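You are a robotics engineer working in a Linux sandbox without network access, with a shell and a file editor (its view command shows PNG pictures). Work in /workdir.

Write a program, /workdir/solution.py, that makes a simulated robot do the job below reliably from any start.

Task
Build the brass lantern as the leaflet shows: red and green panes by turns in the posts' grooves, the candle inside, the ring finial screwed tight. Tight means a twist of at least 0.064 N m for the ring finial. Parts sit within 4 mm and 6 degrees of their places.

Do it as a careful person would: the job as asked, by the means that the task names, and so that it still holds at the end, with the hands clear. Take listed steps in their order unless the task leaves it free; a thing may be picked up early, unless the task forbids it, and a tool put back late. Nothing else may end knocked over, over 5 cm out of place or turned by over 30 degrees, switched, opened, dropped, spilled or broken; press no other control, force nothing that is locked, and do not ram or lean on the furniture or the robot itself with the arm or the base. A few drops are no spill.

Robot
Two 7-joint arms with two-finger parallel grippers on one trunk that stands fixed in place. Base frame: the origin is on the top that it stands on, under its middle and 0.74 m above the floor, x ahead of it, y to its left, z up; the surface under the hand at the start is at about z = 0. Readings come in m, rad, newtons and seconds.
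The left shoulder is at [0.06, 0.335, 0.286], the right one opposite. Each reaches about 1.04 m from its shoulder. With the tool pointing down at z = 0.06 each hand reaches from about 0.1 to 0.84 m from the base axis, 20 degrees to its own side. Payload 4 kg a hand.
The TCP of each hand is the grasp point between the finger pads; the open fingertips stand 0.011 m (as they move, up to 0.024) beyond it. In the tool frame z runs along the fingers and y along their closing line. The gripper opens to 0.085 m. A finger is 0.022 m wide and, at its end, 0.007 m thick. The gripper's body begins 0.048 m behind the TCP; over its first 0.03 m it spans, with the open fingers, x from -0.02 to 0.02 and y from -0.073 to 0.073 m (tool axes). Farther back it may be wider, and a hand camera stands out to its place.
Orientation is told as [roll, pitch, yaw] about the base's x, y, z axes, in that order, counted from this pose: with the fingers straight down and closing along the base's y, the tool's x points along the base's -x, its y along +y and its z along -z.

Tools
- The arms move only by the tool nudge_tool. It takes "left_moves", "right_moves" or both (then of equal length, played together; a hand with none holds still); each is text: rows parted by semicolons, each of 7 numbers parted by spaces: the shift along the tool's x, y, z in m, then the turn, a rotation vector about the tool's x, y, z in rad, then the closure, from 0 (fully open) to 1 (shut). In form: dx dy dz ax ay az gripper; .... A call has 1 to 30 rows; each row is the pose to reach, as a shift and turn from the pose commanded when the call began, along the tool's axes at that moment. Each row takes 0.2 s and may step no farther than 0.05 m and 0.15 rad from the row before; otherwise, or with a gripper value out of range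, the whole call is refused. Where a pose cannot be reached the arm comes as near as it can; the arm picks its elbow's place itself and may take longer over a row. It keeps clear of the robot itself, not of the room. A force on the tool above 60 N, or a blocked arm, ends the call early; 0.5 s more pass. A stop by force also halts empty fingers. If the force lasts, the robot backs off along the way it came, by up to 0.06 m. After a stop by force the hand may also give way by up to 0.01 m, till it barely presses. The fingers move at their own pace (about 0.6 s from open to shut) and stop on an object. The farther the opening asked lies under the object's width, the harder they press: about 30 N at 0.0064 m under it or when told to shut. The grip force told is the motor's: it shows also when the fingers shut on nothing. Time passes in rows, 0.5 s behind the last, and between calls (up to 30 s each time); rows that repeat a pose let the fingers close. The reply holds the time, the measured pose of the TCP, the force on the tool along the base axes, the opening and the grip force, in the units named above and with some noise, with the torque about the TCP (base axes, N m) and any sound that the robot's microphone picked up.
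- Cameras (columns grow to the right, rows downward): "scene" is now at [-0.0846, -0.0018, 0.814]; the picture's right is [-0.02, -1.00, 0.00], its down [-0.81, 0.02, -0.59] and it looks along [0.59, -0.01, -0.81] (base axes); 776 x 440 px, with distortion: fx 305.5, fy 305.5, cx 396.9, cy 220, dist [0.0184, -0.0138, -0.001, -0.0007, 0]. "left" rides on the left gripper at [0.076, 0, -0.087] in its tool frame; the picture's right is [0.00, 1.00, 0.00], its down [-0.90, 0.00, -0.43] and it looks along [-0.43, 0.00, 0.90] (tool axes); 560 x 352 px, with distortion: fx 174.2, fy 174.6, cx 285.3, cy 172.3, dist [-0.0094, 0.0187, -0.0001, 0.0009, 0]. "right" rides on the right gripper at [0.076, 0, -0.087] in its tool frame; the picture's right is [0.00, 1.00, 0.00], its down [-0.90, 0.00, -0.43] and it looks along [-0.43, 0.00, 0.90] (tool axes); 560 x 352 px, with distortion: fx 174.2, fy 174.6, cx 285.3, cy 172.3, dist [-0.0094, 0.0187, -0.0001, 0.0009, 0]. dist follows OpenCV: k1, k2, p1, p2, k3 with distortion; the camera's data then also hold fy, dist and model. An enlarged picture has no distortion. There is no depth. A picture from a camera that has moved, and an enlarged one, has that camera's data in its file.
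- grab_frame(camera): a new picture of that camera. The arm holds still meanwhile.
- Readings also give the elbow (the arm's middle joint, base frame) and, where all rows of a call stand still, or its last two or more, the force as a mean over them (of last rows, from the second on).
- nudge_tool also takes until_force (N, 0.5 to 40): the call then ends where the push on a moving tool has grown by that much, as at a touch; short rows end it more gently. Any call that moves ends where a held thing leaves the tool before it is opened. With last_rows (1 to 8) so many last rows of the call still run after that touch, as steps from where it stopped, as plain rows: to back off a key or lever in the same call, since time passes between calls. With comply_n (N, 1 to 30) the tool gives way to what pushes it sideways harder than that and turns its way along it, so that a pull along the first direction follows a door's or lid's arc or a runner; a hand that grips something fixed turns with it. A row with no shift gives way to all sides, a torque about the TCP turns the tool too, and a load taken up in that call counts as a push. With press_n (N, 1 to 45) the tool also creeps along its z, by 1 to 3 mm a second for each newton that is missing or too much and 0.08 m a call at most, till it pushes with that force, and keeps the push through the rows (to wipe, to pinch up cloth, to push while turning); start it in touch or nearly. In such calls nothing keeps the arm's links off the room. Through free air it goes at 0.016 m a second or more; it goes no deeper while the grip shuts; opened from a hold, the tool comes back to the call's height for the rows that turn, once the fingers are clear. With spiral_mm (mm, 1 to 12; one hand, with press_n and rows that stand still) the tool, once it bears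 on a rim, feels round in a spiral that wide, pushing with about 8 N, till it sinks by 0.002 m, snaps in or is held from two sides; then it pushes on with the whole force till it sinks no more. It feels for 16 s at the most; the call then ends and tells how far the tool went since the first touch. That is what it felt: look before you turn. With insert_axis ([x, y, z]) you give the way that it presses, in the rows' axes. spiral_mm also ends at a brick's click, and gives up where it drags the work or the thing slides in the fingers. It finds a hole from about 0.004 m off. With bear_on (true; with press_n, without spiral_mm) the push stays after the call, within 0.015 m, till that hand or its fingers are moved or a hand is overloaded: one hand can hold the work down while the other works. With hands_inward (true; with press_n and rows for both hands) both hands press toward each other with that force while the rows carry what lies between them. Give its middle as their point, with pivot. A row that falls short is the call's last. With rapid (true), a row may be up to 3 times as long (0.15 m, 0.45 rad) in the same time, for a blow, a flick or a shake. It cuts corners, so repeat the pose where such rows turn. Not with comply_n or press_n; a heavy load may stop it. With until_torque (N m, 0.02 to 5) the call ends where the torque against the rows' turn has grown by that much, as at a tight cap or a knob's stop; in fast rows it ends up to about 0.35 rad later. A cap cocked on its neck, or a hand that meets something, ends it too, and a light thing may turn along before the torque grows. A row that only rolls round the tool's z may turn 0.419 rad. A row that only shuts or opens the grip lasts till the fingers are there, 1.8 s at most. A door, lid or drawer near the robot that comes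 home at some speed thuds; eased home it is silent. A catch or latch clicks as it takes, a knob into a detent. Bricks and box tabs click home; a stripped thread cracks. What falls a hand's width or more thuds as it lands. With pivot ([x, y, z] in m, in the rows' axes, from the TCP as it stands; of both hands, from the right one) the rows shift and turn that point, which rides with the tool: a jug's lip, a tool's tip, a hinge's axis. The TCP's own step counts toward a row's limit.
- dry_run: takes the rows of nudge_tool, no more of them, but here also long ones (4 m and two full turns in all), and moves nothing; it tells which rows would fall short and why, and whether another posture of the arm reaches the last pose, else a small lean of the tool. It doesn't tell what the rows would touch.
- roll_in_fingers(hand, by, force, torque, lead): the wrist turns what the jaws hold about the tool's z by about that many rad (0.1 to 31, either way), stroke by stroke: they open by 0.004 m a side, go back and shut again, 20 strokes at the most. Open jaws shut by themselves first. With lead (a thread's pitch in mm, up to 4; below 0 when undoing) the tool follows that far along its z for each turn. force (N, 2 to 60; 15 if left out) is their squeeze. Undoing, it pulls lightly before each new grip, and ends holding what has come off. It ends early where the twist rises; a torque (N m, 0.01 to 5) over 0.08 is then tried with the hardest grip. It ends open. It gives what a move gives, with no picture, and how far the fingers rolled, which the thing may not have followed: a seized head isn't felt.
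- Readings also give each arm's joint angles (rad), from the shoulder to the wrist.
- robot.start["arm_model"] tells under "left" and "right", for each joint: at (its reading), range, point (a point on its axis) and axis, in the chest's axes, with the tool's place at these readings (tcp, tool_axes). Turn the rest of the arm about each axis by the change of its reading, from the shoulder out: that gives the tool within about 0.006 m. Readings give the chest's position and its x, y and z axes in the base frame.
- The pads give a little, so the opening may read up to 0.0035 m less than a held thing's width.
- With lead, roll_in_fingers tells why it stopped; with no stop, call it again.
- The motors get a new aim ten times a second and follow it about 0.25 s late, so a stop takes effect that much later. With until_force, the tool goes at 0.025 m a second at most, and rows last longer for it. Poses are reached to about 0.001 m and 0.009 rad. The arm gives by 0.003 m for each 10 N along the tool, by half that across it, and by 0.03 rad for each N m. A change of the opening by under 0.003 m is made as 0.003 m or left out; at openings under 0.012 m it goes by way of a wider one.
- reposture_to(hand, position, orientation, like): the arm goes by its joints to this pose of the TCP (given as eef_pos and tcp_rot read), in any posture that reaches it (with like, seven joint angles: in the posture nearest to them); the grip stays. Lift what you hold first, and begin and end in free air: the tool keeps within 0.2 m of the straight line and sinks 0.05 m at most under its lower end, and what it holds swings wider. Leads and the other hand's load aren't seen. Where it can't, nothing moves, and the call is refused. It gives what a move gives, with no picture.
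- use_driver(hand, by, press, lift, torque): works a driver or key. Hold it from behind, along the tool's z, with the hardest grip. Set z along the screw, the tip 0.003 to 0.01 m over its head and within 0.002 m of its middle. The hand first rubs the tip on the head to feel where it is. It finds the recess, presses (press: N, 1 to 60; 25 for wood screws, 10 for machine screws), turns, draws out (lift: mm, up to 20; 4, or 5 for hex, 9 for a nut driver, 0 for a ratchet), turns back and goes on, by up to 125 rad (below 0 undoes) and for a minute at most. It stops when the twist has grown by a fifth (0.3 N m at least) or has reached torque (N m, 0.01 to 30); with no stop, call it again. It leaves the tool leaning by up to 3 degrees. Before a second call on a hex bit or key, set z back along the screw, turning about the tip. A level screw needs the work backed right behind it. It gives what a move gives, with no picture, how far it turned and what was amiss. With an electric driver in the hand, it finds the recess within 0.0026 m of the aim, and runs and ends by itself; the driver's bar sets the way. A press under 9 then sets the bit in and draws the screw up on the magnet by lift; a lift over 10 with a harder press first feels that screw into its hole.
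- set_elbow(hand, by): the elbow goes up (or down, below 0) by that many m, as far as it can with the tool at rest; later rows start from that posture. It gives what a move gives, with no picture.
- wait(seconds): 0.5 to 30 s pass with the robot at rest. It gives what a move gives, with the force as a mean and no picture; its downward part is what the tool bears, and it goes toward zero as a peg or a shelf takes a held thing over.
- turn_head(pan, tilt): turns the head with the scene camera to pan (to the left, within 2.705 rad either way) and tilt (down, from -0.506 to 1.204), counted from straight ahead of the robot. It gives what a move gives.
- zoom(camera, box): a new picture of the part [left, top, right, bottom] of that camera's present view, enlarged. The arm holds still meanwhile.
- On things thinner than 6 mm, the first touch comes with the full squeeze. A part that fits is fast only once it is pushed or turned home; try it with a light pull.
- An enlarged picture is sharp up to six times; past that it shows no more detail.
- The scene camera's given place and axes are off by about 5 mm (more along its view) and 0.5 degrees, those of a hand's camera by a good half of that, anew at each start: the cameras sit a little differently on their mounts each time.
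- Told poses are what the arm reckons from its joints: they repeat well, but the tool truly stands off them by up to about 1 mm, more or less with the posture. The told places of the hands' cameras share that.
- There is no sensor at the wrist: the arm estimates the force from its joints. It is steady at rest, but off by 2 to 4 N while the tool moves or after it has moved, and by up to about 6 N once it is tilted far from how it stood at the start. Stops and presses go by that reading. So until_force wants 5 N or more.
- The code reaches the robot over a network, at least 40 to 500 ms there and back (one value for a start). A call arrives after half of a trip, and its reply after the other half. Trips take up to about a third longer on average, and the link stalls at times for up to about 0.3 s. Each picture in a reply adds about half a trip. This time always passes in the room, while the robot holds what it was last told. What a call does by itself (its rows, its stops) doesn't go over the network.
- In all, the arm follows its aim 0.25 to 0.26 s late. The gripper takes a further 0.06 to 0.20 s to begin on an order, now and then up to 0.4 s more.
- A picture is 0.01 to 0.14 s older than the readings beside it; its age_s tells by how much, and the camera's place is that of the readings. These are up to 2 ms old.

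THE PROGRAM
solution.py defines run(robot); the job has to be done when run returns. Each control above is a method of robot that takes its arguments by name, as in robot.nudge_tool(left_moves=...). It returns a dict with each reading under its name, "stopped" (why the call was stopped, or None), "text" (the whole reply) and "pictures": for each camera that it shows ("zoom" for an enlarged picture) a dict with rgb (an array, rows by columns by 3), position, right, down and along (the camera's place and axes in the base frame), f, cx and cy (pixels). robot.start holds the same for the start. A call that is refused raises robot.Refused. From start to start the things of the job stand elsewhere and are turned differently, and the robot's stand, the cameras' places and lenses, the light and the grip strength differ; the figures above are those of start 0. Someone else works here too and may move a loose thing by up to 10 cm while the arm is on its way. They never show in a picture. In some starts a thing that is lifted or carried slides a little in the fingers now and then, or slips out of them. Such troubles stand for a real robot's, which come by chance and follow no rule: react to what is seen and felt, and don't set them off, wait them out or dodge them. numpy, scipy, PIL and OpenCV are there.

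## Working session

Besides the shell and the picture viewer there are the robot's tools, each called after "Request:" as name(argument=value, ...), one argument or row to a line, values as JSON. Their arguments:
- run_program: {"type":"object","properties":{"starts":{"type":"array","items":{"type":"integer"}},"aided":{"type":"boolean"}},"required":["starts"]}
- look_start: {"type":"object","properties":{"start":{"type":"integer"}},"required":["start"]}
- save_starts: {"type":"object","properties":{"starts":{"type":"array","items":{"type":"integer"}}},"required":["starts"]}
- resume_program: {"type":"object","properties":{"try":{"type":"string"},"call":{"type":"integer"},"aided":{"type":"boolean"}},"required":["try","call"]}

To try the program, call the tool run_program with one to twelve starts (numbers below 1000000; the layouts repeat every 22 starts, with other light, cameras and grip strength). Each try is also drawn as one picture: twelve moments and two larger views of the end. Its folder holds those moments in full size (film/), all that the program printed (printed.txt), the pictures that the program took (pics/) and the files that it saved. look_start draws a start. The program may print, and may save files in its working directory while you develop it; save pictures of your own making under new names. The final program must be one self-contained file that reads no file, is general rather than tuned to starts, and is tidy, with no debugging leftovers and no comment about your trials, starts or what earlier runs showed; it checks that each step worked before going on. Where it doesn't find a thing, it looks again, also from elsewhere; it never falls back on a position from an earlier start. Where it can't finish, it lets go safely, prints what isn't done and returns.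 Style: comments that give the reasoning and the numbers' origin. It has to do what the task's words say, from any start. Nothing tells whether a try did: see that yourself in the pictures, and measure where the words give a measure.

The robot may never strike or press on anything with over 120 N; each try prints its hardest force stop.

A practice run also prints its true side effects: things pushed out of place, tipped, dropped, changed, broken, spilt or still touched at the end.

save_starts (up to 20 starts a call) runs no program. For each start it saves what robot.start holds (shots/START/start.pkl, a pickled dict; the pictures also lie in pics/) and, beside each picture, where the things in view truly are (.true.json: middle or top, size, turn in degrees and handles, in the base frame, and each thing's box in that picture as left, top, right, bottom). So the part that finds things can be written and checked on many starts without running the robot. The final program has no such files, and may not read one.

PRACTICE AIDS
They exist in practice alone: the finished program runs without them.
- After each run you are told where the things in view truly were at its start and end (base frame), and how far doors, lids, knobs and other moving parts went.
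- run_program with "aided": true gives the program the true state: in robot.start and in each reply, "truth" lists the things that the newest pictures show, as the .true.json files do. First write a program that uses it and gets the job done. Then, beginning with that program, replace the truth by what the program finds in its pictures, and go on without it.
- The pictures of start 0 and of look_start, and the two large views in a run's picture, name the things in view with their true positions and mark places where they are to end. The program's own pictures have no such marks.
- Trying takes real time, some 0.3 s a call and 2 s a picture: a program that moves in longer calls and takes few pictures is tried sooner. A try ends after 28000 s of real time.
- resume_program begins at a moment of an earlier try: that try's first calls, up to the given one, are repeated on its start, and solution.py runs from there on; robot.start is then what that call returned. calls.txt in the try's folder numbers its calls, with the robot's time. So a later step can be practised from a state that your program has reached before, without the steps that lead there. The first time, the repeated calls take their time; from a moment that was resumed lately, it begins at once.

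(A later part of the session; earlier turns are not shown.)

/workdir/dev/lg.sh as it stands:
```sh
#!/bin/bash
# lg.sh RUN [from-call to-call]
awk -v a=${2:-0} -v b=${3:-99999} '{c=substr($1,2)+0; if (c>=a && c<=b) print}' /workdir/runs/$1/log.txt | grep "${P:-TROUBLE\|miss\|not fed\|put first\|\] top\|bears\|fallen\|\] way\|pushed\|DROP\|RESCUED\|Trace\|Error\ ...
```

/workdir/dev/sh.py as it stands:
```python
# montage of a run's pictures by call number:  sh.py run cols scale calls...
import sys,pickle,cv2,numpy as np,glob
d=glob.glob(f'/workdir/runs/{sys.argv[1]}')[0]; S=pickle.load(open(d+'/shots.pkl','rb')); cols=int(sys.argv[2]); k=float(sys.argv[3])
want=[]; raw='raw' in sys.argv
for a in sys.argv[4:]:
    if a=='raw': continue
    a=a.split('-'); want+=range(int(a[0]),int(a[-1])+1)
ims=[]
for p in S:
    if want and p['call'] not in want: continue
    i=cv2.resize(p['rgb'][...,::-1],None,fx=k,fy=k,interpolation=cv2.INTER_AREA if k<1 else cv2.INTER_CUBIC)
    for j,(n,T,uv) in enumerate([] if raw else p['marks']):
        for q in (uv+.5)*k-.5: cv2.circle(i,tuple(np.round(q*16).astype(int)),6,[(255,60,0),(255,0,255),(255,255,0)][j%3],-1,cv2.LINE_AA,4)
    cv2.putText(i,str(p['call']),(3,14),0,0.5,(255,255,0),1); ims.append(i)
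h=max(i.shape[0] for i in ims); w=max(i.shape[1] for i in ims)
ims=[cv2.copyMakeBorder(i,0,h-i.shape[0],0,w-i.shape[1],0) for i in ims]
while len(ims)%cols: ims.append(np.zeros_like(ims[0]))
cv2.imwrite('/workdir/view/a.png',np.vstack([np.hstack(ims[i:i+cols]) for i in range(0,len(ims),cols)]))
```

View /workdir/view/a.png

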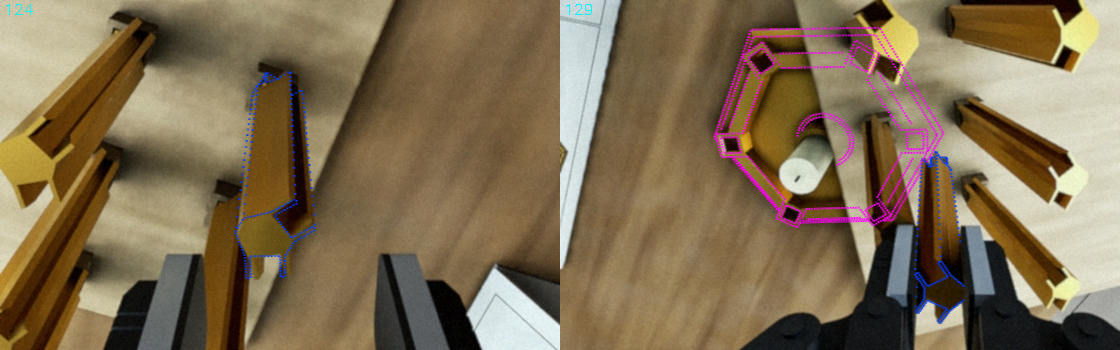

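```bash
cd /workdir; for r in runs/03[357]_*; do echo -n "$(basename $r): "; grep "believe post" $r/log.txt | sed 's/.*believe post \([0-9.]*\) .* y\([-0-9.]*\) t\([0-9.]*\).*/\2(\1)/' | tr '\n' ' '; echo; done; grep -n -A10 "^def draw_holder" dev/src/b_shapes.py; grep -h "survey post" runs/037_start163/log.txt runs/037_start156/log.txt | cut -c1-420
```

```text
033_start111: -0.2(0.65) 0.1(0.66) -0.0(0.63) 0.4(0.7) -0.1(0.71) 0.1(0.72) 
033_start112: -1.5(0.64) -1.8(0.58) -2.0(0.59) -1.8(0.63) -1.6(0.61) -1.8(0.65) 
033_start116: 0.3(0.65) 0.1(0.63) -0.2(0.55) 0.5(0.6) -0.2(0.67) 0.3(0.6) 
033_start118: 0.1(0.69) 0.1(0.68) 0.4(0.59) -0.1(0.57) 0.4(0.55) -0.1(0.6) -68.6(0.7) -68.9(0.46) 
033_start119: 0.6(0.64) 0.3(0.67) -0.4(0.64) 0.3(0.66) -0.1(0.71) 0.0(0.69) 
033_start120: 0.2(0.65) 0.5(0.66) -0.2(0.64) 0.2(0.7) -0.2(0.66) 0.1(0.66) 
033_start121: 0.4(0.66) 0.2(0.65) 0.5(0.63) 0.1(0.69) 0.4(0.63) 0.0(0.65) 
033_start126: -0.3(0.66) 0.2(0.69) -0.2(0.63) 0.4(0.69) 0.1(0.71) -0.2(0.72) 
035_start132: -0.2(0.63) -0.2(0.61) -0.1(0.62) 0.3(0.66) -0.2(0.71) 0.0(0.71) 
035_start135: -0.2(0.6) -0.3(0.59) 0.4(0.59) -0.2(0.64) 0.3(0.61) -0.0(0.66) 
035_start136: -0.5(0.62) -0.2(0.65) -0.1(0.66) -0.1(0.71) 0.1(0.68) 0.1(0.74) 
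035_start137: 0.9(0.67) -0.2(0.66) -0.0(0.61) 0.7(0.65) -0.1(0.69) 0.9(0.68) 
035_start139: -0.1(0.67) -0.3(0.68) -0.1(0.69) 0.3(0.72) -0.1(0.76) -0.1(0.75) 
035_start144: 0.6(0.79) -6.0(0.66) -4.4(0.69) -4.3(0.72) -3.9(0.7) -30.1(0.26) -3.8(0.77) 
035_start145: 0.1(0.67) -0.2(0.65) -0.3(0.63) 0.4(0.67) -0.1(0.7) -0.1(0.71) 
035_start146: -0.2(0.65) -0.1(0.63) 0.1(0.63) 0.6(0.67) -0.0(0.7) 0.5(0.68) 
035_start147: -0.2(0.66) -0.1(0.66) -0.1(0.66) 0.4(0.66) -0.1(0.74) -0.5(0.7) -67.9(0.64) -68.6(0.51) 
035_start149: -0.0(0.67) -0.0(0.67) 0.4(0.69) -0.1(0.72) 0.5(0.68) 0.0(0.75) 
035_start150: -0.2(0.61) -0.3(0.63) 0.0(0.61) -0.0(0.68) 0.4(0.64) -0.1(0.69) 
035_start151: 0.1(0.68) -0.3(0.63) -0.2(0.64) -0.1(0.64) 0.3(0.68) 0.0(0.74) 0.4(0.72) 
037_start154: 0.0(0.65) -0.0(0.63) -0.1(0.64) 0.5(0.71) -0.1(0.69) -0.0(0.73) 
037_start155: 0.8(0.66) -0.3(0.68) -0.1(0.64) -0.3(0.79) -0.2(0.74) -0.1(0.73) 
037_start156: -1.1(0.69) -2.1(0.66) -1.8(0.63) -1.8(0.7) -1.3(0.67) -1.4(0.7) -2.5(0.68) 
037_start157: 0.1(0.69) -0.3(0.69) 0.2(0.66) -0.1(0.71) 0.3(0.68) -0.1(0.72) 
037_start158: -0.5(0.59) -0.2(0.59) -0.1(0.62) 0.2(0.67) 0.6(0.62) 0.0(0.7) 
037_start159: -0.3(0.67) -0.1(0.65) -0.1(0.63) 0.0(0.71) 0.4(0.67) 0.1(0.71) -135.6(0.62) -135.8(0.64) 
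037_start160: 0.3(0.64) 0.2(0.65) 0.2(0.65) -0.4(0.58) 0.2(0.6) -0.3(0.66) 58.7(0.74) 58.5(0.58) 
037_start161: -0.2(0.64) -0.2(0.64) -0.0(0.64) 0.5(0.66) -0.2(0.72) -0.0(0.72) 
037_start162: 0.4(0.69) 0.3(0.66) 0.4(0.7) -0.1(0.73) 0.4(0.71) -0.0(0.73) 
037_start163: -8.5(0.56) 
037_start164: 0.2(0.63) 0.4(0.67) -0.1(0.6) -0.2(0.61) 0.0(0.61) 0.3(0.66) 0.5(0.68) 147.7(0.66) 147.6(0.65) 
037_start165: 0.5(0.63) -0.0(0.57) 0.4(0.62) -0.1(0.67) -0.0(0.66) 0.2(0.64) 
249:def draw_holder():
250-    """What a post leaves behind on the tray, from the post's origin."""
251-    s = Shape("holder")
252-    s.solid([rectangle(8.5, 8.5, z) for z in (0, 13)])
253-    return s
254-
255-
256-def draw_top(name, colour, outline, period):
257-    """Only the top of a thing, for things whose sides are too faint to find them by."""
258-    s = Shape(name, colour, period=period)
259-    s.loops(outline)
[47 103] survey post [(0.68, '[ 457. -153.    9.] y0.0 t0.0'), (0.62, '[ 397. -261.    9.] y-160.0 t0.0'), (0.61, '[ 457. -204.    9.] y20.0 t0.0'), (0.58, '[ 454. -261.    9.] y-160.0 t0.0'), (0.53, '[ 400. -210.    9.] y-140.0 t0.0'), (0.53, '[ 403. -153.    9.] y0.0 t0.0')]
[47 97] survey post [(0.76, '[ 508. -168.    9.] y0.0 t0.0'), (0.72, '[ 454. -165.    9.] y0.0 t0.0'), (0.7, '[ 451. -219.    9.] y0.0 t0.0'), (0.65, '[ 451. -270.    9.] y0.0 t0.0'), (0.62, '[ 505. -219.    9.] y0.0 t0.0'), (0.59, '[ 505. -273.    9.] y0.0 t0.0')]
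```

View /workdir/runs/037_start159/film.png

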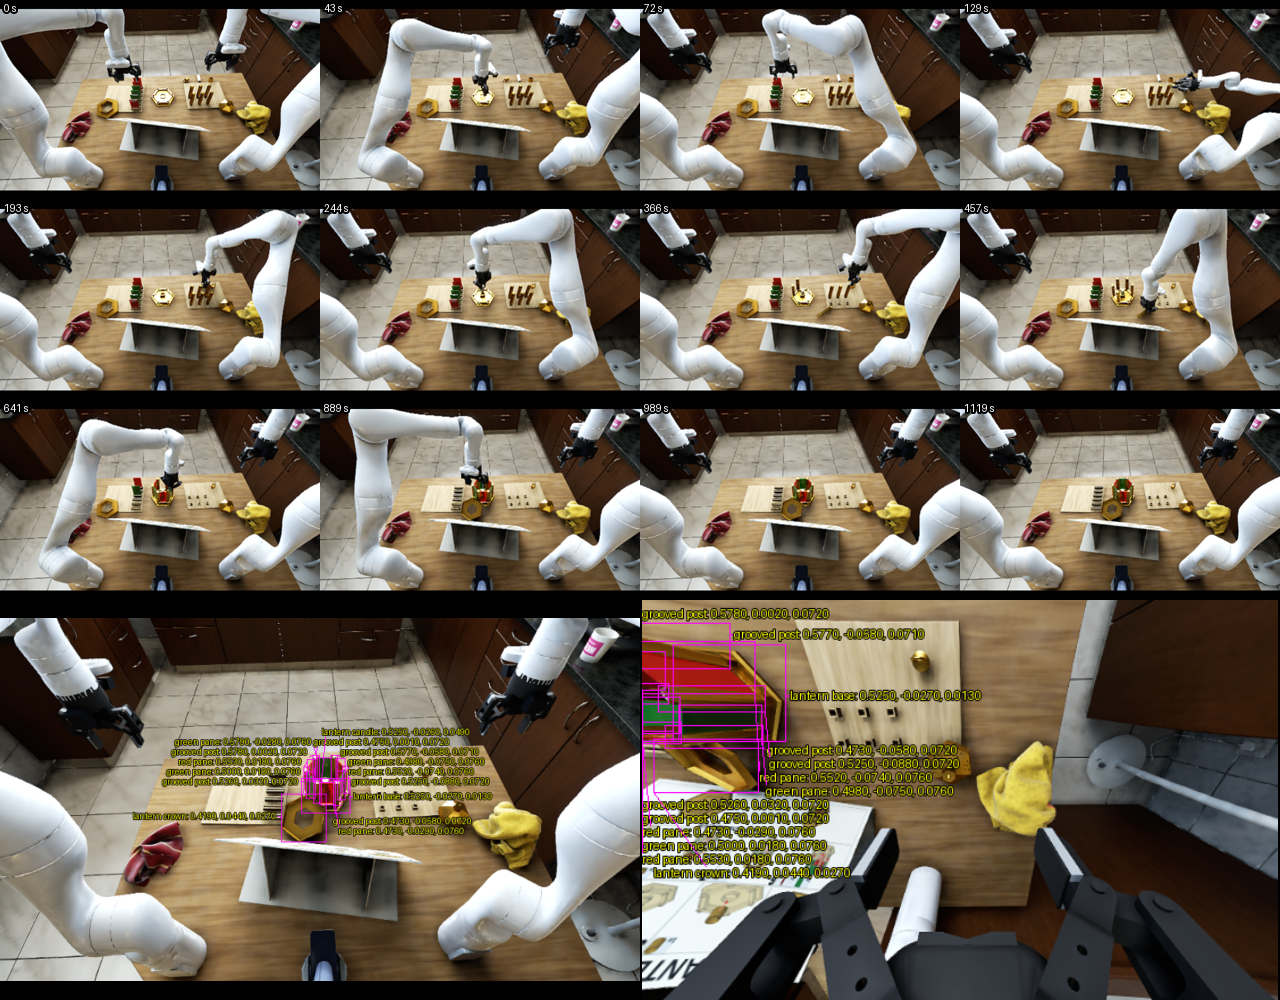

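```bash
cd /workdir; cat dev/src/z_dev.py; cat dev/t_33.py; cat dev/src/c_vision.py
```

```text
# ---- dev hooks
import pickle, time, traceback
np.set_printoptions(precision=4, suppress=True, linewidth=200)
LOG = open("log.txt", "w"); SHOTS = []; CALLS = [0, 0.0]; JOB = []
def note(*a): print("[%d %.0f]" % tuple(CALLS), *a, file=LOG, flush=True)
def show(T): return "%s y%.1f t%.1f" % ((T[:3, 3] * 1000).round(1), np.degrees(yaw_of(T)), np.degrees(tilt_of(T)))
def mark(views, shape, T):
    for v in views: v.marks.append((shape.name, T, v.pixels(v.edges(shape, inv(v.T) @ T)[1])))
ALL = [BASE_PART, CUP_PART, CANDLE_PART, POST_PART, *PANE_PARTS, CROWN_PART, ROOF_PART, FINIAL_PART]; STATES = {}
def dump(j, what):
    L = lambda T: np.round(T, 6).tolist()
    STATES[CALLS[0]] = dict(busy=j.busy.name, base={h.name: L(T) for h, T in j.base.items()}, hands={h.name: (L(h.fix), h.opening, h.skyline) for h in j.hands},
        pieces=[(L(p.seat), L(p.T), p.done) for p in j.pieces], loose={p.name: L([T for _, T in Ts]) for p, Ts in j.loose.items()}, holders=L(j.holders), slots=L(j.slots),
        home={p.name: L(T) for p, T in j.home.items()}, lost={p.name: L(y) for p, y in j.lost_at.items()})
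    note("STATE", getattr(what, "name", what)); pickle.dump(STATES, open("states.pkl", "wb"))
def restore(robot, s):
    j = Job(robot); A = np.array; P = {p.name: p for p in ALL}; j.busy = getattr(j, s["busy"])
    j.base = {getattr(j, n): A(T) for n, T in s["base"].items()}; j.holders = list(A(s["holders"])); j.slots = list(A(s.get("slots", [])))
    for n, (fix, o, l) in s["hands"].items(): h = getattr(j, n); h.fix, h.opening, h.skyline = A(fix), o, l
    for h in j.hands:
        r, t = h.pairs[0]; c = (t - r)[:3, 3] - t[:3, :3] @ (0.0001, -0.0311, -0.1121); c[2] = 0
        h.pairs.append((turn(PI) @ r, pose(c) @ turn(PI) @ pose(-c) @ t)); h.relate(h.lens)
    old = list(j.pieces)
    for k, (seat, T, done) in enumerate(s["pieces"]):
        p = j.pieces[k] = min(old, key=lambda p: norm(p.seat - A(seat))); p.T, p.done = A(T), done
    j.loose = {P[n]: [(0.7, T) for T in A(Ts)] for n, Ts in s["loose"].items()}
    j.home = {P[n]: A(T) for n, T in s["home"].items()}; j.lost_at = {P[n]: A(y) if np.ndim(y) else A([0.5, y, 0]) for n, y in s["lost"].items()}
    return j
_look = Hand.look
def look(self, *a, **k):
    v = _look(self, *a, **k); v.marks = []
    SHOTS.append(dict(rgb=v.rgb, f=v.f, cx=v.centre[0], cy=v.centre[1], position=v.told[:3, 3], right=v.told[:3, 0], down=v.told[:3, 1],
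                      along=v.told[:3, 2], fix=self.fix, tool=v.tool, width=self.width, hand=self.name, marks=v.marks, call=CALLS[0]))
    return v
Hand.look = look
class Spy:
    def __init__(s, robot): s.robot = robot; s.start = robot.start; s.Refused = robot.Refused
    def __getattr__(s, name):
        def call(**k):
            r = getattr(s.robot, name)(**k); CALLS[0] += 1; CALLS[1] = r.get("clock", CALLS[1])
            h = "left" if "left_moves" in k or k.get("hand") == "left" else "right"
            odd = [x for x in r if x.split("_")[0] not in ("left", "right") and "joints allow" not in x and "stopped" not in x and x not in ("stopped", "text", "clock", "pictures", "truth", "chest position", "chest axes", "head pan, tilt")]
            if name not in ("zoom", "grab_frame", "dry_run"):
                note("   .", name[:5], h[0], np.array(r[h + "_eef_pos"]), "F", r[h + "_ft_force"], "M", r[h + "_ft_torque"], "w", r[h + "_grip_width"], "q7", r[h + "_joint angles"][6],
                     (r["stopped"] or "")[:90], {x: r[x] for x in odd} or "")
            if name in ("roll_in_fingers", "dry_run") or "spiral_mm" in k or "press_n" in k: note("   T", [l for l in r["text"].split("\n") if l.split("_")[0] not in ("left", "right") and not l.startswith(("chest", "head", "clock"))])
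            return r
        return call
_run = run
def run(robot):
    t = time.time()
    try: _run(Spy(robot))
    except Exception: note(traceback.format_exc()); print(traceback.format_exc()[-90:])
    pickle.dump(SHOTS, open("shots.pkl", "wb")); note("end real", round(time.time() - t), "cpu", round(time.process_time()))
exec(open('/workdir/dev/t_31.py').read().split("ims=[]\nfor run")[0])
def from_state(run,k=0):
    S=pickle.load(open(f'/workdir/runs/{run}/states.pkl','rb')); s=S[sorted(S)[k]]; A=np.array
    j=job(A(s['base']['right']),()); j.holders=list(A(s['holders'])); j.loose={P[n]:[(0.7,T) for T in A(Ts)] for n,Ts in s['loose'].items()}
    j.close_in=lambda *a:None; j.take=lambda *a:None; j.set_down=lambda h,T,*a:T
    return j

# ------------------------------------------------------------------------------------ seeing

class View:
    """An enlarged picture (these have no distortion) with its camera's pose."""

    BINS = 8  # directions of edges that the search tells apart

    def __init__(self, picture, fix=np.eye(4)):
        self.rgb, self.f = picture["rgb"], picture["f"]
        self.centre = np.array([picture["cx"], picture["cy"]])
        self.size = np.array(self.rgb.shape[1::-1])
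        axes = np.array([picture["right"], picture["down"], picture["along"]]).T
        self.told = pose(picture["position"], Rotation.from_matrix(axes).as_rotvec())
        self.T = self.told @ fix
        self.blockers = []  # (shape, pose) of what may stand before the thing looked for
        self.fresh = np.ones(self.rgb.shape[:2], np.uint8)  # 0 on edges that are accounted for
        self.cache = {}

    def pixels(self, points):
        """Where points in the camera's frame show."""
        return self.centre + self.f * points[..., :2] / np.maximum(points[..., 2:], 1e-3)

    def project(self, points):
        return self.pixels(apply(inv(self.T), points))

    def shows(self, pixels):
        inside = (pixels > 3) & (pixels < self.size - 4)
        return inside[..., 0] & inside[..., 1]

    def sample(self, image, pixels):
        u, v = np.moveaxis(np.clip(pixels + 0.5, 0, self.size - 1).astype(int), -1, 0)
        return image[v, u] * self.shows(pixels)

    def gradients(self, blur):
        """Of each colour, relative to the brightness there, so that shade does not matter.

        Differences of hue count double: they part brass from wood, and shadows have none.
        """
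        if blur not in self.cache:
            image = self.rgb.astype(np.float32)
            light = cv2.GaussianBlur(image.mean(2), (0, 0), 3 * blur)[..., None] + 40
            image = cv2.GaussianBlur(image, (0, 0), blur)
            image = 2 * image - image.mean(2, keepdims=True)
            self.cache[blur] = [cv2.Sobel(image, -1, k, 1 - k, scale=blur / 8) / light for k in (1, 0)]
        return self.cache[blur]

    @staticmethod
    def contrast(gx, gy, normals):
        """The square of the gradient across an edge, less what runs along it."""
        nx, ny = normals[..., :1], normals[..., 1:]
        across, along = ((gx * nx + gy * ny) ** 2).sum(-1), ((gy * nx - gx * ny) ** 2).sum(-1)
        return np.maximum(across - 2 * along, 0)

    @staticmethod
    def belief(contrast):
        """0 to 1; wood grain stays well under a gradient of 0.08, true edges lie over it."""
        return contrast / (contrast + 0.08 ** 2)

    def edge_maps(self, spread):
        """For each direction, how well an edge shows within `spread` pixels."""
        if ("edges", spread) not in self.cache:
            gx, gy = self.gradients(1 if spread < 5 else 2)
            disc = cv2.getStructuringElement(cv2.MORPH_ELLIPSE, (spread | 1, spread | 1))
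            maps = []
            for angle in np.arange(self.BINS) * PI / self.BINS:
                normal = np.array([np.cos(angle), np.sin(angle)], np.float32)
                edges = cv2.dilate(self.belief(self.contrast(gx, gy, normal)), disc)
                maps.append(cv2.GaussianBlur(edges, (0, 0), 0.3 * spread))
            self.cache["edges", spread] = np.array(maps)
        return self.cache["edges", spread]

    def paint(self, colour):
        """0 to 1 for each pixel: has it that colour? The picture's median, wood, sets the balance."""
        if colour not in self.cache:
            r, g, b = np.log(cv2.GaussianBlur(self.rgb.astype(np.float32), (0, 0), 0.8) + 6).transpose(2, 0, 1)
            wood = max(np.median((r + g) / 2 - b), 0.2)
            yellow, red, light = (r + g) / 2 - b - wood, r - g - np.median(r - g), g - np.median(g)
            shades = {"brass": yellow / 0.4 - 0.5, "red": red / 0.3 - 0.5, "green": -red / 0.25 - 0.6,
                      "wax": np.minimum(-yellow / wood / 0.3 - 1.3, light / 0.3 + 1)}
            self.cache.update({name: np.clip(shade, 0, 1) for name, shade in shades.items()})
        return self.cache[colour]

    def count_glare(self, colour):
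        """A pane that lies flat may mirror a lamp; what is white then counts as nearly its colour."""
        if colour in PANES:
            self.paint(colour)[(self.paint("wax") == 1) & (self.rgb.min(2) > 200)] = 0.7

    def ignore(self, shape, T):
        """Wipes a known thing's colour out, so that it is not taken for another. Brass may pass for red."""
        outline = cv2.convexHull(self.project(apply(T, shape.corners)).round().astype(np.int32))
        for colour in ("brass", "red", "wax") if shape.colour == "brass" else (shape.colour,):
            cv2.fillConvexPoly(self.paint(colour), outline, 0)

    def explain(self, shape, T):
        """Uses up a known thing's edges, to 2.5 mm either side. Only panes let others show through."""
        _, points, _ = self.edges(shape, inv(self.T) @ T)
        for (u, v), depth in zip(self.pixels(points), points[:, 2]):
            cv2.circle(self.fresh, (round(u), round(v)), round(0.0025 * self.f / depth), 0, -1)
        if shape.colour not in PANES:
            self.blockers.append((shape, T))

    def tint(self, colour):
        """For each pixel, how much of the colour there is within 3 pixels of it."""
        return cv2.dilate(self.paint(colour), np.ones((7, 7)))

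    def edges(self, shape, T):
        """The edge points in sight of a shape posed at T in the camera's frame.

        Gives their numbers, their places in that frame and their normals in the picture.
        """
        eye = inv(T)[:3, 3]
        own = shape.outline(eye)
        points = apply(T, own)
        pixels = self.pixels(points)
        run = self.pixels(points + 1e-4 * shape.tangents @ T[:3, :3].T) - pixels
        # An edge seen nearly end on (under a quarter of its length) has no direction to speak of.
        seen = (points[:, 2] > 0.02) & self.shows(pixels) & (norm(run, axis=1) * points[:, 2] > 0.25e-4 * self.f)
        seen[seen] = ~shape.hides(own[seen], eye)
        for other, place in self.blockers:
            to_other = inv(place) @ self.T
            seen[seen] = ~other.hides(apply(to_other, points[seen]), to_other[:3, 3])
        return np.flatnonzero(seen), points[seen], unit(run[seen])[:, ::-1] * (-1, 1)


def match(view, shape, T, shifts, grain, coloured):
    """How well the shape fits the picture at T moved by each of the shifts, to within `grain`."""
    to_camera = inv(view.T)
    middle = shifts.mean(0)
    seen_at = to_camera @ pose(middle) @ T
    _, points, normals = view.edges(shape, seen_at)
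    if len(points) < 12:
        return np.full(len(shifts), np.nan)
    every = len(points) // 150 + 1
    points, normals = points[::every], normals[::every]
    scale = view.f / np.median(points[:, 2])
    pixels = view.pixels(points + ((shifts - middle) @ to_camera[:3, :3].T)[:, None])
    u, v = np.moveaxis(np.clip(pixels + 0.5, 0, view.size - 1).astype(int), -1, 0)
    bins = np.round(np.arctan2(normals[:, 1], normals[:, 0]) / PI * view.BINS).astype(int) % view.BINS
    score = (view.edge_maps(max(2, round(grain * scale)))[bins, v, u] * view.fresh[v, u]).mean(1)
    if coloured:
        # The colour should lie just inside the outline and not just outside it.
        beside = np.vstack([normals, -normals]) * 1.2 * grain * scale
        far = 2 * np.vstack([points, points])
        far[:, :2] += beside * far[:, 2:] / view.f
        inside = shape.hides(apply(inv(seen_at), far), inv(seen_at)[:3, 3])
        paint = view.sample(view.paint(shape.colour), np.hstack([pixels, pixels]) + beside)
        # A thing seen edge on has next to no inside; then its colour on the outline counts instead.
        on_outline = view.sample(view.paint(shape.colour), pixels).mean(1)
        within = (paint[:, inside].sum(1) + 10 * on_outline) / (inside.sum() + 10)
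        score = (score + within - paint[:, ~inside].sum(1) / max((~inside).sum(), 1)) / 2
    return score


def agreement(views, shape, T, grain):
    """How well the shape's edges and colour fit all the pictures at T."""
    return np.nan_to_num([match(view, shape, T, np.zeros((1, 3)), grain, True) for view in views]).mean()


def search(views, shape, poses, shifts, grain, count=4, coloured=0.0):
    """The best few distinct poses, as (score, pose), among all the poses with all the shifts.

    With `coloured` the shape's colour counts, and must show on that share of its outline in each picture.
    """
    found, tints = [], [(view, view.tint(shape.colour)) for view in views if coloured]
    for T in poses:
        live = shifts
        for (view, tint), (count_of_marks, least) in product(tints, ((3, 0.4 * coloured), (15, coloured))):
            marks = apply(T, shape.points[::len(shape.points) // count_of_marks])
            live = live[view.sample(tint, view.project(marks + live[:, None])).mean(1) > least]
        # Which edges are in sight is worked out anew for each square of 6 cm.
        squares = np.round(live / 0.06) @ (1, 100, 10000)
        for square in np.unique(squares):
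            near = live[squares == square]
            scores = np.nan_to_num([match(view, shape, T, near, grain, coloured) for view in views]).mean(0)
            found += [(scores[k], pose(near[k]) @ T) for k in np.argsort(-scores)[:6]]
    best = []
    for score, T in sorted(found, key=lambda f: -f[0]):
        if all(mismatch(shape, T, other) > 2 * grain for _, other in best):
            best.append((score, T))
            if len(best) == count:
                break
    return best


def alike(shape, T, like):
    """Of the poses that leave the shape where T has it, the one turned most like `like`."""
    between = inv(T) @ like
    angle = np.arctan2(between[1, 0] - between[0, 1], between[0, 0] + between[1, 1])
    return T @ turn(angle - wrap(angle, shape.period) if shape.period else angle)


def mismatch(shape, A, B):
    """How far the farthest corner of the shape moves between two poses."""
    return norm(apply(alike(shape, A, B), shape.corners) - apply(B, shape.corners), axis=1).max()


def fit(views, shape, model, sigma, widths, x=None):
    """Draws the shape's edges onto the pictures' edges; gives the unknowns and a score of 0 to 1.

    model(x, view) is the shape's pose in that camera's frame, sigma how far each unknown may be
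    from 0. Each edge point is pulled by all edges across it, weighted by a bell whose width (mm)
    shrinks step by step, so that no single wrong edge decides.
    """
    sigma = np.array(sigma, float)
    x = np.zeros(len(sigma)) if x is None else x
    score = 0.0
    for width in widths:
        slopes, offsets, beliefs = [], [], []
        for view in views:
            numbers, points, normals = view.edges(shape, model(x, view))
            if len(numbers) < 6:
                continue
            pixels = view.pixels(points)
            bell = max(width * MM * view.f / np.median(points[:, 2]), 0.9)
            moved = [model(x + 1e-3 * step, view) for step in np.diag(sigma)]
            slopes.append(np.column_stack([
                ((view.pixels(apply(T, shape.outline(inv(T)[:3, 3])[numbers])) - pixels) * normals).sum(1)
                for T in moved]) * 1e3 / bell)
            across = np.linspace(-3, 3, 25)
            u, v = np.moveaxis(pixels[:, None] + bell * across[:, None] * normals[:, None], -1, 0).astype("f")
            gx, gy = (cv2.remap(g, u, v, cv2.INTER_LINEAR)
                      for g in view.gradients(max(1, 2 ** round(np.log2(bell / 4)))))
            g = np.sqrt(view.contrast(gx, gy, normals[:, None]))
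            before, here, after = g[:, :-2], g[:, 1:-1], g[:, 2:]
            apex = 0.5 * (before - after) / np.minimum(before - 2 * here + after, -1e-9)
            offsets.append(across[1:-1] + np.clip(apex, -0.5, 0.5) * (across[1] - across[0]))
            beliefs.append(((here > before) & (here >= after)) * view.belief(here ** 2))
        if not slopes:
            return x, 0.0
        slopes, offsets, beliefs = np.vstack(slopes), np.vstack(offsets), np.vstack(beliefs)
        step = np.zeros(len(x))
        for _ in range(8):
            pull = beliefs * np.exp(-0.5 * (offsets - (slopes @ step)[:, None]) ** 2)
            support = pull.sum(1)
            pull /= (support + 0.15)[:, None]  # 0.15 stands for "this edge does not show"
            pull *= min(1, 40 / len(pull))  # neighbours err alike, so all count as 40 at most
            step = np.linalg.solve(slopes.T @ (slopes * pull.sum(1)[:, None]) + np.eye(len(x)),
                                   slopes.T @ (pull * offsets).sum(1) - x / sigma)
        x = x + step * sigma
        score = np.minimum(support, 1).mean()
    return x, score


def refine(views, shape, T, sigma, widths=(1, 0.7, 0.5, 0.4, 0.3), frame=None, start=None):
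    """Fits a pose near T; sigma holds three shifts and three turns, along and about the frame's axes."""
    frame = pose(T[:3, 3]) if frame is None else frame
    inner = inv(frame) @ T
    cameras = {view: inv(view.T) @ frame for view in views}
    x = None
    if start is not None:
        moved = inv(frame) @ start @ inv(inner)
        x = np.r_[moved[:3, 3], rotation_of(moved)]
    x, score = fit(views, shape, lambda x, view: cameras[view] @ pose(x[:3], x[3:]) @ inner, sigma, widths, x)
    return score, frame @ pose(x[:3], x[3:]) @ inner


def locate(views, shape, T, poses, shifts, sigma, frame=None):
    """Searches close pictures round T to 1.5 mm, fits the best few finds and gives the best one."""
    fits = [refine(views, shape, T, sigma, frame=frame, start=alike(shape, find, T))
            for _, find in search(views, shape, poses, shifts, 0.0015)]
    return max(fits, key=lambda f: f[0])
```

```bash
cd /workdir; P='.' W=200 dev/lg.sh 037_start159 385 440 | grep -v '\. nudge' | head -40
```

```text
[385 853] STATE crown
[389 862] survey crown []
[394 872] survey crown []
[399 880] survey crown [(0.57, '[400.   45.4   4. ] y40.0 t0.0')]
[401 889] believe crown 0.28 tint 1.0 [417.5  44.6   9.2] y47.3 t1.9 [ 0.03 -0.01  1.  ]
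[401 889] TROUBLE the crown is not where it was seen
[402 890] STATE crown
[406 900] survey crown []
[411 908] survey crown []
[416 917] survey crown [(0.53, '[403.   39.4   4. ] y40.0 t0.0')]
[418 925] believe crown 0.27 tint 1.0 [417.4  44.7   8.1] y47.2 t3.6 [ 0.06 -0.03  1.  ]
[418 925] TROUBLE the crown is not where it was seen
[419 928] STATE crown
[423 937] survey crown []
[428 946] survey crown []
[433 955] survey crown [(0.52, '[400.   42.4   4. ] y32.0 t0.0')]
[435 963] believe crown 0.27 tint 1.0 [417.6  44.6   9. ] y47.2 t2.6 [ 0.04 -0.02  1.  ]
[435 963] TROUBLE the crown is not where it was seen
[436 966] STATE crown
[440 975] survey crown []
```

```bash
cd /workdir; P='.' W=200 dev/lg.sh 037_start159 360 385 | head -40; python3 dev/sh.py 037_start159 2 1 raw 387 389 397 401; grep -n -A26 "^def draw_crown" dev/src/b_shapes.py;  grep -n -A22 "^def draw_roof" dev/src/b_shapes.py; sed -n 1,30p dev/t_31.py
```

```text
[360 799] survey crown []
[361 803]    . nudge r [ 0.4484 -0.4509  0.3295] F [1.0, -1.1, -0.9] M [0.14, 0.07, -0.06] w 0.0848 q7 0.084  
[362 805]    . nudge l [0.5212 0.2542 0.3307] F [0.5, 0.6, 1.1] M [-0.24, 0.02, -0.09] w 0.0848 q7 -0.199  
[364 807]    . nudge l [0.5711 0.1305 0.3291] F [0.4, 1.2, 1.6] M [-0.25, 0.08, -0.01] w 0.0852 q7 -0.405  
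[365 807] survey crown [(0.55, '[400.   45.4   4. ] y40.0 t0.0')]
[366 815]    . nudge l [0.4776 0.0167 0.1908] F [0.8, 0.7, 0.6] M [-0.18, -0.01, 0.06] w 0.0852 q7 2.375  
[367 815] believe crown 0.27 tint 1.0 [416.7  44.4   9.2] y47.2 t3.6 [0.   0.06 1.  ]
[367 815] TROUBLE the crown is not where it was seen
[368 817]    . nudge l [0.4777 0.0166 0.2311] F [0.6, 0.5, 1.9] M [-0.18, 0.04, -0.11] w 0.0848 q7 2.407  
[368 817] STATE crown
[369 823]    . nudge l [ 0.4914 -0.0161  0.3293] F [-0.3, 1.8, 1.7] M [-0.26, 0.01, 0.02] w 0.0852 q7 -0.733  
[371 826]    . nudge l [0.4412 0.1051 0.3302] F [-0.1, 1.4, 1.3] M [-0.35, -0.04, -0.02] w 0.0852 q7 -0.59  
[372 826] survey crown []
[373 830]    . nudge l [0.4537 0.4484 0.3294] F [0.5, 1.7, 0.6] M [-0.33, 0.0, 0.04] w 0.0852 q7 0.318  
[374 832]    . nudge r [ 0.5469 -0.2117  0.3289] F [-0.8, -0.5, -1.9] M [0.09, -0.31, 0.03] w 0.0848 q7 -0.504  
[376 834]    . nudge r [ 0.4974 -0.0943  0.3294] F [-1.2, -1.8, -2.2] M [0.36, -0.34, 0.01] w 0.0848 q7 -0.764  
[377 834] survey crown []
[378 839]    . nudge r [ 0.4475 -0.4477  0.3295] F [-0.7, 0.3, 1.0] M [0.04, -0.26, -0.13] w 0.0848 q7 0.094  
[379 841]    . nudge l [0.5205 0.2535 0.3292] F [0.5, 2.1, 1.2] M [-0.44, 0.1, -0.06] w 0.0848 q7 -0.171  
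[381 843]    . nudge l [0.571  0.1366 0.3306] F [-0.5, 2.1, 1.0] M [-0.48, -0.21, -0.09] w 0.0852 q7 -0.379  
[382 843] survey crown [(0.54, '[403.   39.4   4. ] y40.0 t0.0')]
[383 851]    . nudge l [0.4796 0.0104 0.1905] F [0.7, 0.6, 0.6] M [-0.17, 0.09, 0.06] w 0.0852 q7 2.414  
[384 851] believe crown 0.27 tint 1.0 [417.4  44.9   8. ] y47.1 t4.3 [ 0.06 -0.04  1.  ]
[384 851] TROUBLE the crown is not where it was seen
[385 853]    . nudge l [0.4807 0.0106 0.2302] F [1.0, 1.0, 0.9] M [-0.22, 0.11, -0.05] w 0.0848 q7 2.445  
[385 853] STATE crown
207:def draw_crown():
208-    s = Shape("crown", step=3, period=SIXTH)
209-    s.loops(hexagon(65.5, 0), hexagon(64.7, 14), hexagon(40, 14), hexagon(40, 27.3),
210-            hexagon(38, 27.3), hexagon(30, 14))
211-    s.solid([hexagon(65.5, 0), hexagon(64.7, 14)], [hexagon(30, -5), hexagon(30, 40)])
212-    s.solid([hexagon(40, 14), hexagon(40, 27.3)], [hexagon(38, -5), hexagon(38, 40)])
213-    return s
214-
215-
216-def draw_roof():
217-    s = Shape("roof", period=SIXTH)
218-    slopes = [hexagon(41, 26), hexagon(38, 36), hexagon(12, 57.5)]
219-    knob = [hexagon(11.1, 57.5), hexagon(11.1, 74)]
220-    s.loops(*slopes, knob[1])
221-    s.lines(slopes[1], slopes[2])
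222-    s.lines(*knob)
223-    s.solid([hexagon(41, 14)] + slopes)
224-    s.solid(knob)
225-    s.solid([hexagon(36, 0), hexagon(36, 14)])
226-    s.solid([ring(3, 74), ring(3, 86)])
227-    return s
228-
229-
230-def draw_finial(with_ring):
231-    """The ring helps to spot it; the body alone is round and simpler to measure."""
232-    s = Shape("finial", step=1, period=PI * with_ring)
233-    s.circle(8.9, 0)
216:def draw_roof():
217-    s = Shape("roof", period=SIXTH)
218-    slopes = [hexagon(41, 26), hexagon(38, 36), hexagon(12, 57.5)]
219-    knob = [hexagon(11.1, 57.5), hexagon(11.1, 74)]
220-    s.loops(*slopes, knob[1])
221-    s.lines(slopes[1], slopes[2])
222-    s.lines(*knob)
223-    s.solid([hexagon(41, 14)] + slopes)
224-    s.solid(knob)
225-    s.solid([hexagon(36, 0), hexagon(36, 14)])
226-    s.solid([ring(3, 74), ring(3, 86)])
227-    return s
228-
229-
230-def draw_finial(with_ring):
231-    """The ring helps to spot it; the body alone is round and simpler to measure."""
232-    s = Shape("finial", step=1, period=PI * with_ring)
233-    s.circle(8.9, 0)
234-    s.barrel(8.9, 0, 11)
235-    s.circle(13.9, 14)
236-    s.circle(13.9, 26)
237-    s.barrel(13.9, 14, 26)
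238-    s.solid([ring(8.9, 0), ring(8.9, 11)])
import sys; sys.argv=['','pane']; exec(open('/workdir/dev/t_multi.py').read().split("ims=[]; VERBOSE")[0])
VERBOSE=True
def load(run,calls):
    S={p['call']:p for p in pickle.load(open(f'/workdir/runs/{run}/shots.pkl','rb'))}
    return views(dict(S=S,k=calls),'k')
def job(base,done):
    j=mock(dict(hand='left',base=base,others={},holders=[],word='pane'))
    for k,p in enumerate(j.pieces): p.done=k in done
    return j
ims=[]
for run,wide,close,xy,base,done in (('031_start4',(210,212,214),(225,227,229),(0.477,0.24),pose((0.502,0.061,0))@turn(np.radians(49)),(2,3,4,5,8)),
                         ('031_start4',(275,277,279),None,(0.56,0.24),pose((0.502,0.061,0))@turn(np.radians(49)),(2,3,4,5,8,9)),
                         ('031_start8',(214,216,218),(220,222,224),(0.47,0.245),pose((0.572,0.063,0))@turn(np.radians(57)),(2,3,4,5))):
    S=[p['call'] for p in pickle.load(open(f'/workdir/runs/{run}/shots.pkl','rb'))]
    j=job(base,done); vs=load(run,wide); j.look_round=lambda *a:vs; t=time.time(); print(run,wide)
    j.sort_out(*xy,PANE_PARTS); print('  t',round(time.time()-t)); ims+=[draw(v,0.75) for v in vs]
    for part in PANE_PARTS:
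      f=list(j.loose[part])
      for k,(m,U) in enumerate(f):
        if askew(U) and not lies(U):
            j.loose[part]=[x for i,x in enumerate(f) if i!=k]; t=time.time()
            try:
                if close: vc=load(run,close); j.look_round=lambda *a:vc; U=j.study_fallen(j.busy,part,U); ims+=[draw(v,0.75) for v in vc]
                j.plan_rescue(j.busy,next(p for p in j.pieces[10:] if p.part is part),U); print('  plan t',round(time.time()-t))
            except Trouble as e: print('  TROUBLE',e)
            j.loose[part]=f
sheet(ims,3)
```

View /workdir/view/a.png

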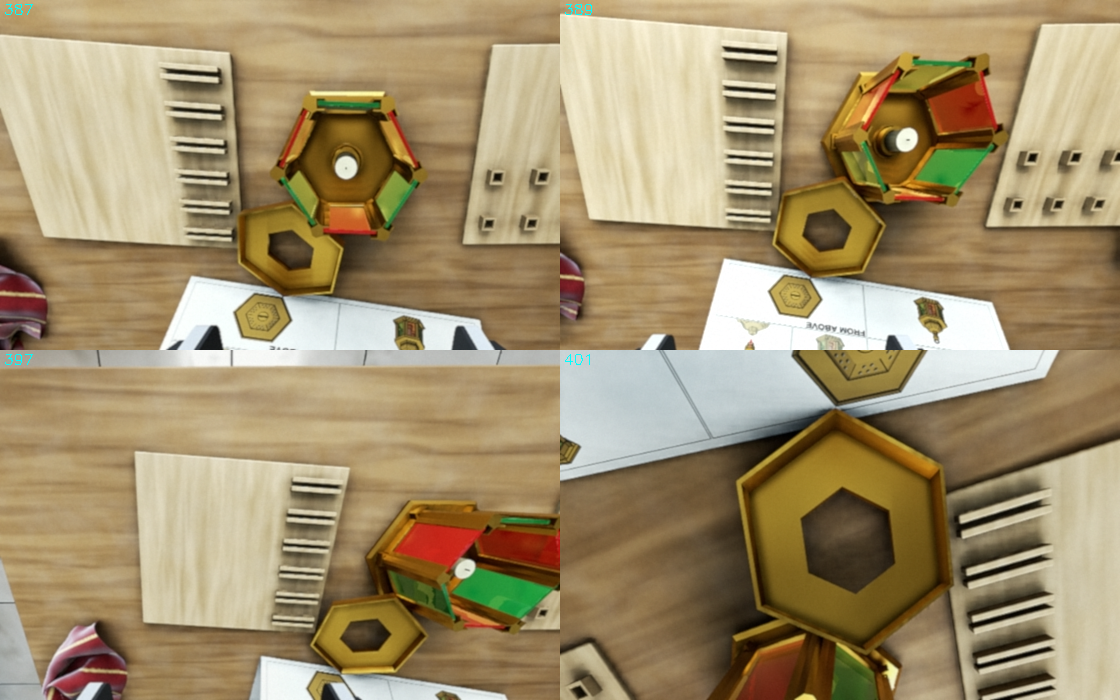

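```bash
cd /workdir; for r in runs/0{18,19,2,3}*; do [ -f $r/printed.txt ] || continue; grep -q "DROP" $r/log.txt 2>/dev/null && continue; s=$(grep -o "the [a-z ]* slipped" $r/printed.txt | sed 's/the //; s/ slipped//; s/ pane//' | tr '\n' ' '); [ -n "$s" ] && echo "$(basename $r): $s| $(tail -1 $r/printed.txt | cut -c1-40)"; done; grep -h -B3 -A1 "TROUBLE the \(crown\|roof\|cup\) slipped" runs/03[2357]*/log.txt | grep "nudge" | cut -c1-120; cat dev/src/t_drop.py
```

```text
025_start48: crown | The lantern is built, and its finial is 
026_start74: red red red | Not done. Not in place: 1 x red pane, 1 
026_start78: post green | The lantern is built, and its finial is 
026_start79: finial cup | Not done. Not in place: 1 x cup, 1 x can
026_start81: green | The lantern is built, and its finial is 
032_start57: roof | The lantern is built, and its finial is 
032_start74: post | Not done. Not in place: 1 x finial.
032_start79: post | The lantern is built, and its finial is 
033_start118: post | The lantern is built, and its finial is 
033_start120: crown | The lantern is built, and its finial is 
035_start139: green | Not done. Not in place: 1 x green pane, 
035_start144: green | The lantern is built, and its finial is 
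035_start147: post | The lantern is built, and its finial is 
035_start151: post green green crown | The lantern is built, and its finial is 
037_start155: finial roof | The lantern is built, and its finial is 
037_start156: post green green crown | The lantern is built, and its finial is 
037_start157: green finial | The lantern is built, and its finial is 
037_start159: post crown | Not done. Not in place: 1 x crown, 1 x r
037_start160: finial post red | The lantern is built, and its finial is 
037_start163: finial | Not done. Not in place: 1 x cup, 6 x pos
037_start164: post post green | The lantern is built, and its finial is 
037_start165: red red | The lantern is built, and its finial is 
[332 756]    . nudge r [ 0.3833 -0.3542  0.0865] F [-0.4, -0.7, 0.8] M [0.12, 0.15, -0.17] w 0.0235 q7 -0.845  
[333 758]    . nudge r [ 0.3839 -0.3547  0.2161] F [-0.3, 0.2, 0.0] M [-0.11, -0.06, -0.12] w 0.0 q7 -0.407 stopped in r
[334 758]    . nudge r [ 0.3785 -0.3546  0.2566] F [-1.4, -0.3, 0.5] M [0.16, -0.11, -0.2] w 0.0 q7 -0.3  
[319 656]    . nudge l [0.6385 0.4034 0.0357] F [-0.9, -3.5, 0.3] M [0.49, -0.36, -0.07] w 0.0801 q7 0.339  
[320 657]    . nudge l [0.6375 0.4033 0.1689] F [-3.1, -1.4, 1.8] M [0.34, -0.36, 0.01] w 0.0003 q7 0.298 stopped in row
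[321 658]    . nudge l [0.6407 0.4039 0.2084] F [-1.2, -0.7, 0.7] M [0.1, -0.21, -0.05] w 0.0 q7 0.283  
[348 753]    . nudge l [0.4509 0.4163 0.0373] F [0.6, 0.8, 0.1] M [-0.35, -0.08, 0.0] w 0.08 q7 -0.588  
[349 756]    . nudge l [0.4211 0.2901 0.2004] F [0.7, 1.9, -1.3] M [-0.36, 0.02, 0.07] w 0.0 q7 -0.836 stopped in row 8 
[350 756]    . nudge l [0.4211 0.2899 0.2401] F [1.0, -0.6, -2.5] M [0.02, -0.01, -0.13] w 0.0 q7 -0.798  
[304 681]    . nudge r [ 0.4384 -0.4092  0.0913] F [1.8, -0.2, 2.3] M [-0.06, 0.14, -0.06] w 0.0236 q7 -0.281  
[305 683]    . nudge r [ 0.4382 -0.4091  0.2386] F [0.7, -0.2, -0.2] M [0.05, -0.02, -0.08] w 0.0 q7 -0.093 stopped in r
[306 686]    . nudge r [ 0.4837 -0.0484  0.2485] F [0.8, -1.3, 1.0] M [0.13, 0.03, -0.15] w 0.0852 q7 -0.885  
[342 816]    . nudge l [0.4346 0.34   0.0367] F [-0.3, -0.7, 5.7] M [0.05, 0.26, -0.28] w 0.08 q7 -0.024  
[343 818]    . nudge l [0.4385 0.3202 0.2   ] F [-0.1, -4.3, 1.9] M [0.81, 0.17, -0.1] w 0.0 q7 -0.113 stopped in row 5 
[344 819]    . nudge l [0.4389 0.3202 0.2408] F [2.4, -2.7, 2.2] M [0.62, 0.46, -0.15] w 0.0 q7 -0.122  
[323 726]    . nudge l [0.4483 0.3266 0.0358] F [-0.4, 0.1, 2.1] M [-0.13, -0.11, -0.04] w 0.08 q7 0.703  
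[324 728]    . nudge l [0.4506 0.0838 0.1988] F [-0.3, 1.2, 0.7] M [-0.17, -0.08, -0.06] w 0.0 q7 -0.119 stopped in row 
[325 730]    . nudge l [0.451  0.0843 0.239 ] F [0.7, 1.1, 1.0] M [-0.3, -0.01, -0.12] w 0.0 q7 -0.098  

# ---- drop harness (aided runs only)
MODE = "racks"; CHANCE = {"post": 0.75, "red pane": 1, "green pane": 1, "cup": 1, "candle": 1, "crown": 1, "roof": 1, "finial": 1}
RNG = []; DROPPED = set(); TRUTH = [None]
def drop(hand):
    load, r = hand.load, RNG[0]
    up = r.uniform(0.06, 0.095); d = r.normal(0, 0.003, 2); tilt = r.normal(0, 0.02, 3)
    note("DROP", load.part.name, round(up, 3), d.round(3), "from", show(hand.T @ load.held))
    hand.go(lift(0.04) @ hand.T, pose((*d, up)) @ hand.T @ pose(rotation=tilt))
    hand.opening = min(hand.width + 0.012, OPEN); hand.load = None
    hand.go(lift(0.05) @ hand.T, pace=0.025)
    hand.grip(0)
    raise Slip(load.part, apply(hand.T @ load.held, load.part.shape.middle))
_pick = Job.pick
def pick(self, piece):
    _pick(self, piece)
    if not DROPPED or DROPPED != {id(self.step_token)}:
        DROPPED.clear(); DROPPED.add(id(self.step_token))
        if RNG[0].random() < CHANCE[piece.part.name] and not self.busy.load.makeshift: drop(self.busy)
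    else: note("RESCUED", piece.part.name, "attempt", self.attempt)
Job.pick = pick
_persist = Job.persist; TOKENS = []
def persist(self, *a, **k):
    TOKENS.append(object()); self.step_token = TOKENS[-1]
    return _persist(self, *a, **k)
Job.persist = persist
class Tap:
    def __init__(s, robot): s.robot = robot; s.start = robot.start; s.Refused = robot.Refused
    def __getattr__(s, name):
        def call(**k):
            r = getattr(s.robot, name)(**k)
            if name == "zoom": TRUTH[0] = r.get("truth")
            return r
        return call
def truth(word):
    try:
        t = TRUTH[0] or []; t = t.get("things", []) if isinstance(t, dict) else t
        return [(x["name"][:7], x.get("centre"), x.get("yaw"), x.get("tilt")) for x in t if word in x["name"] and x.get("tilt", 0) > 4]
    except Exception as e: return repr(e) + str(TRUTH[0])[:300]
_lr = Job.look_round
def lr(self, *a):
    v = _lr(self, *a); note("truth", truth("post"), truth("pane")); return v
Job.look_round = lr
_run0 = run
def run(robot):
    robot = Tap(robot)
    RNG.append(np.random.default_rng(int(abs(sum(robot.start["left_eef_pos"]) * 1e5)) + int(robot.start["pictures"]["scene"]["rgb"].sum()) % 9973))
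    if MODE == "full": return _run0(robot)
    j = Job(robot)
    def racks():
        chosen = j.pieces[8:11]; chosen = chosen + [b for p in chosen for b in p.bearers]
        def step():
            got = []; j.undone = lambda: [p for p in Job.undone(j) if p in chosen]; j.place = got.append
            try: j.place_next()
            finally: del j.undone, j.place
            for p in got: j.place(p)
        for _ in range(9):
            if any(not p.done for p in chosen): j.persist(step); note("DONE", [int(p.done) for p in j.pieces])
    def smalls():
        def trial(piece):
            j.pick(piece); source = j.busy.load.source
            j.let_go(); j.astray = None; j.loose[piece.part].append((0.7, source))
        for k in (16, 0, 1, 15, 14, 0, 15):
            with suppress(Trouble): j.persist(trial, j.pieces[k])
    j.assemble = globals().get(MODE) or locals()[MODE]
    if MODE == "racks": j.secure_finial = lambda: None
    with suppress(Trouble): j.build()
    j.persist(j.leave)
```

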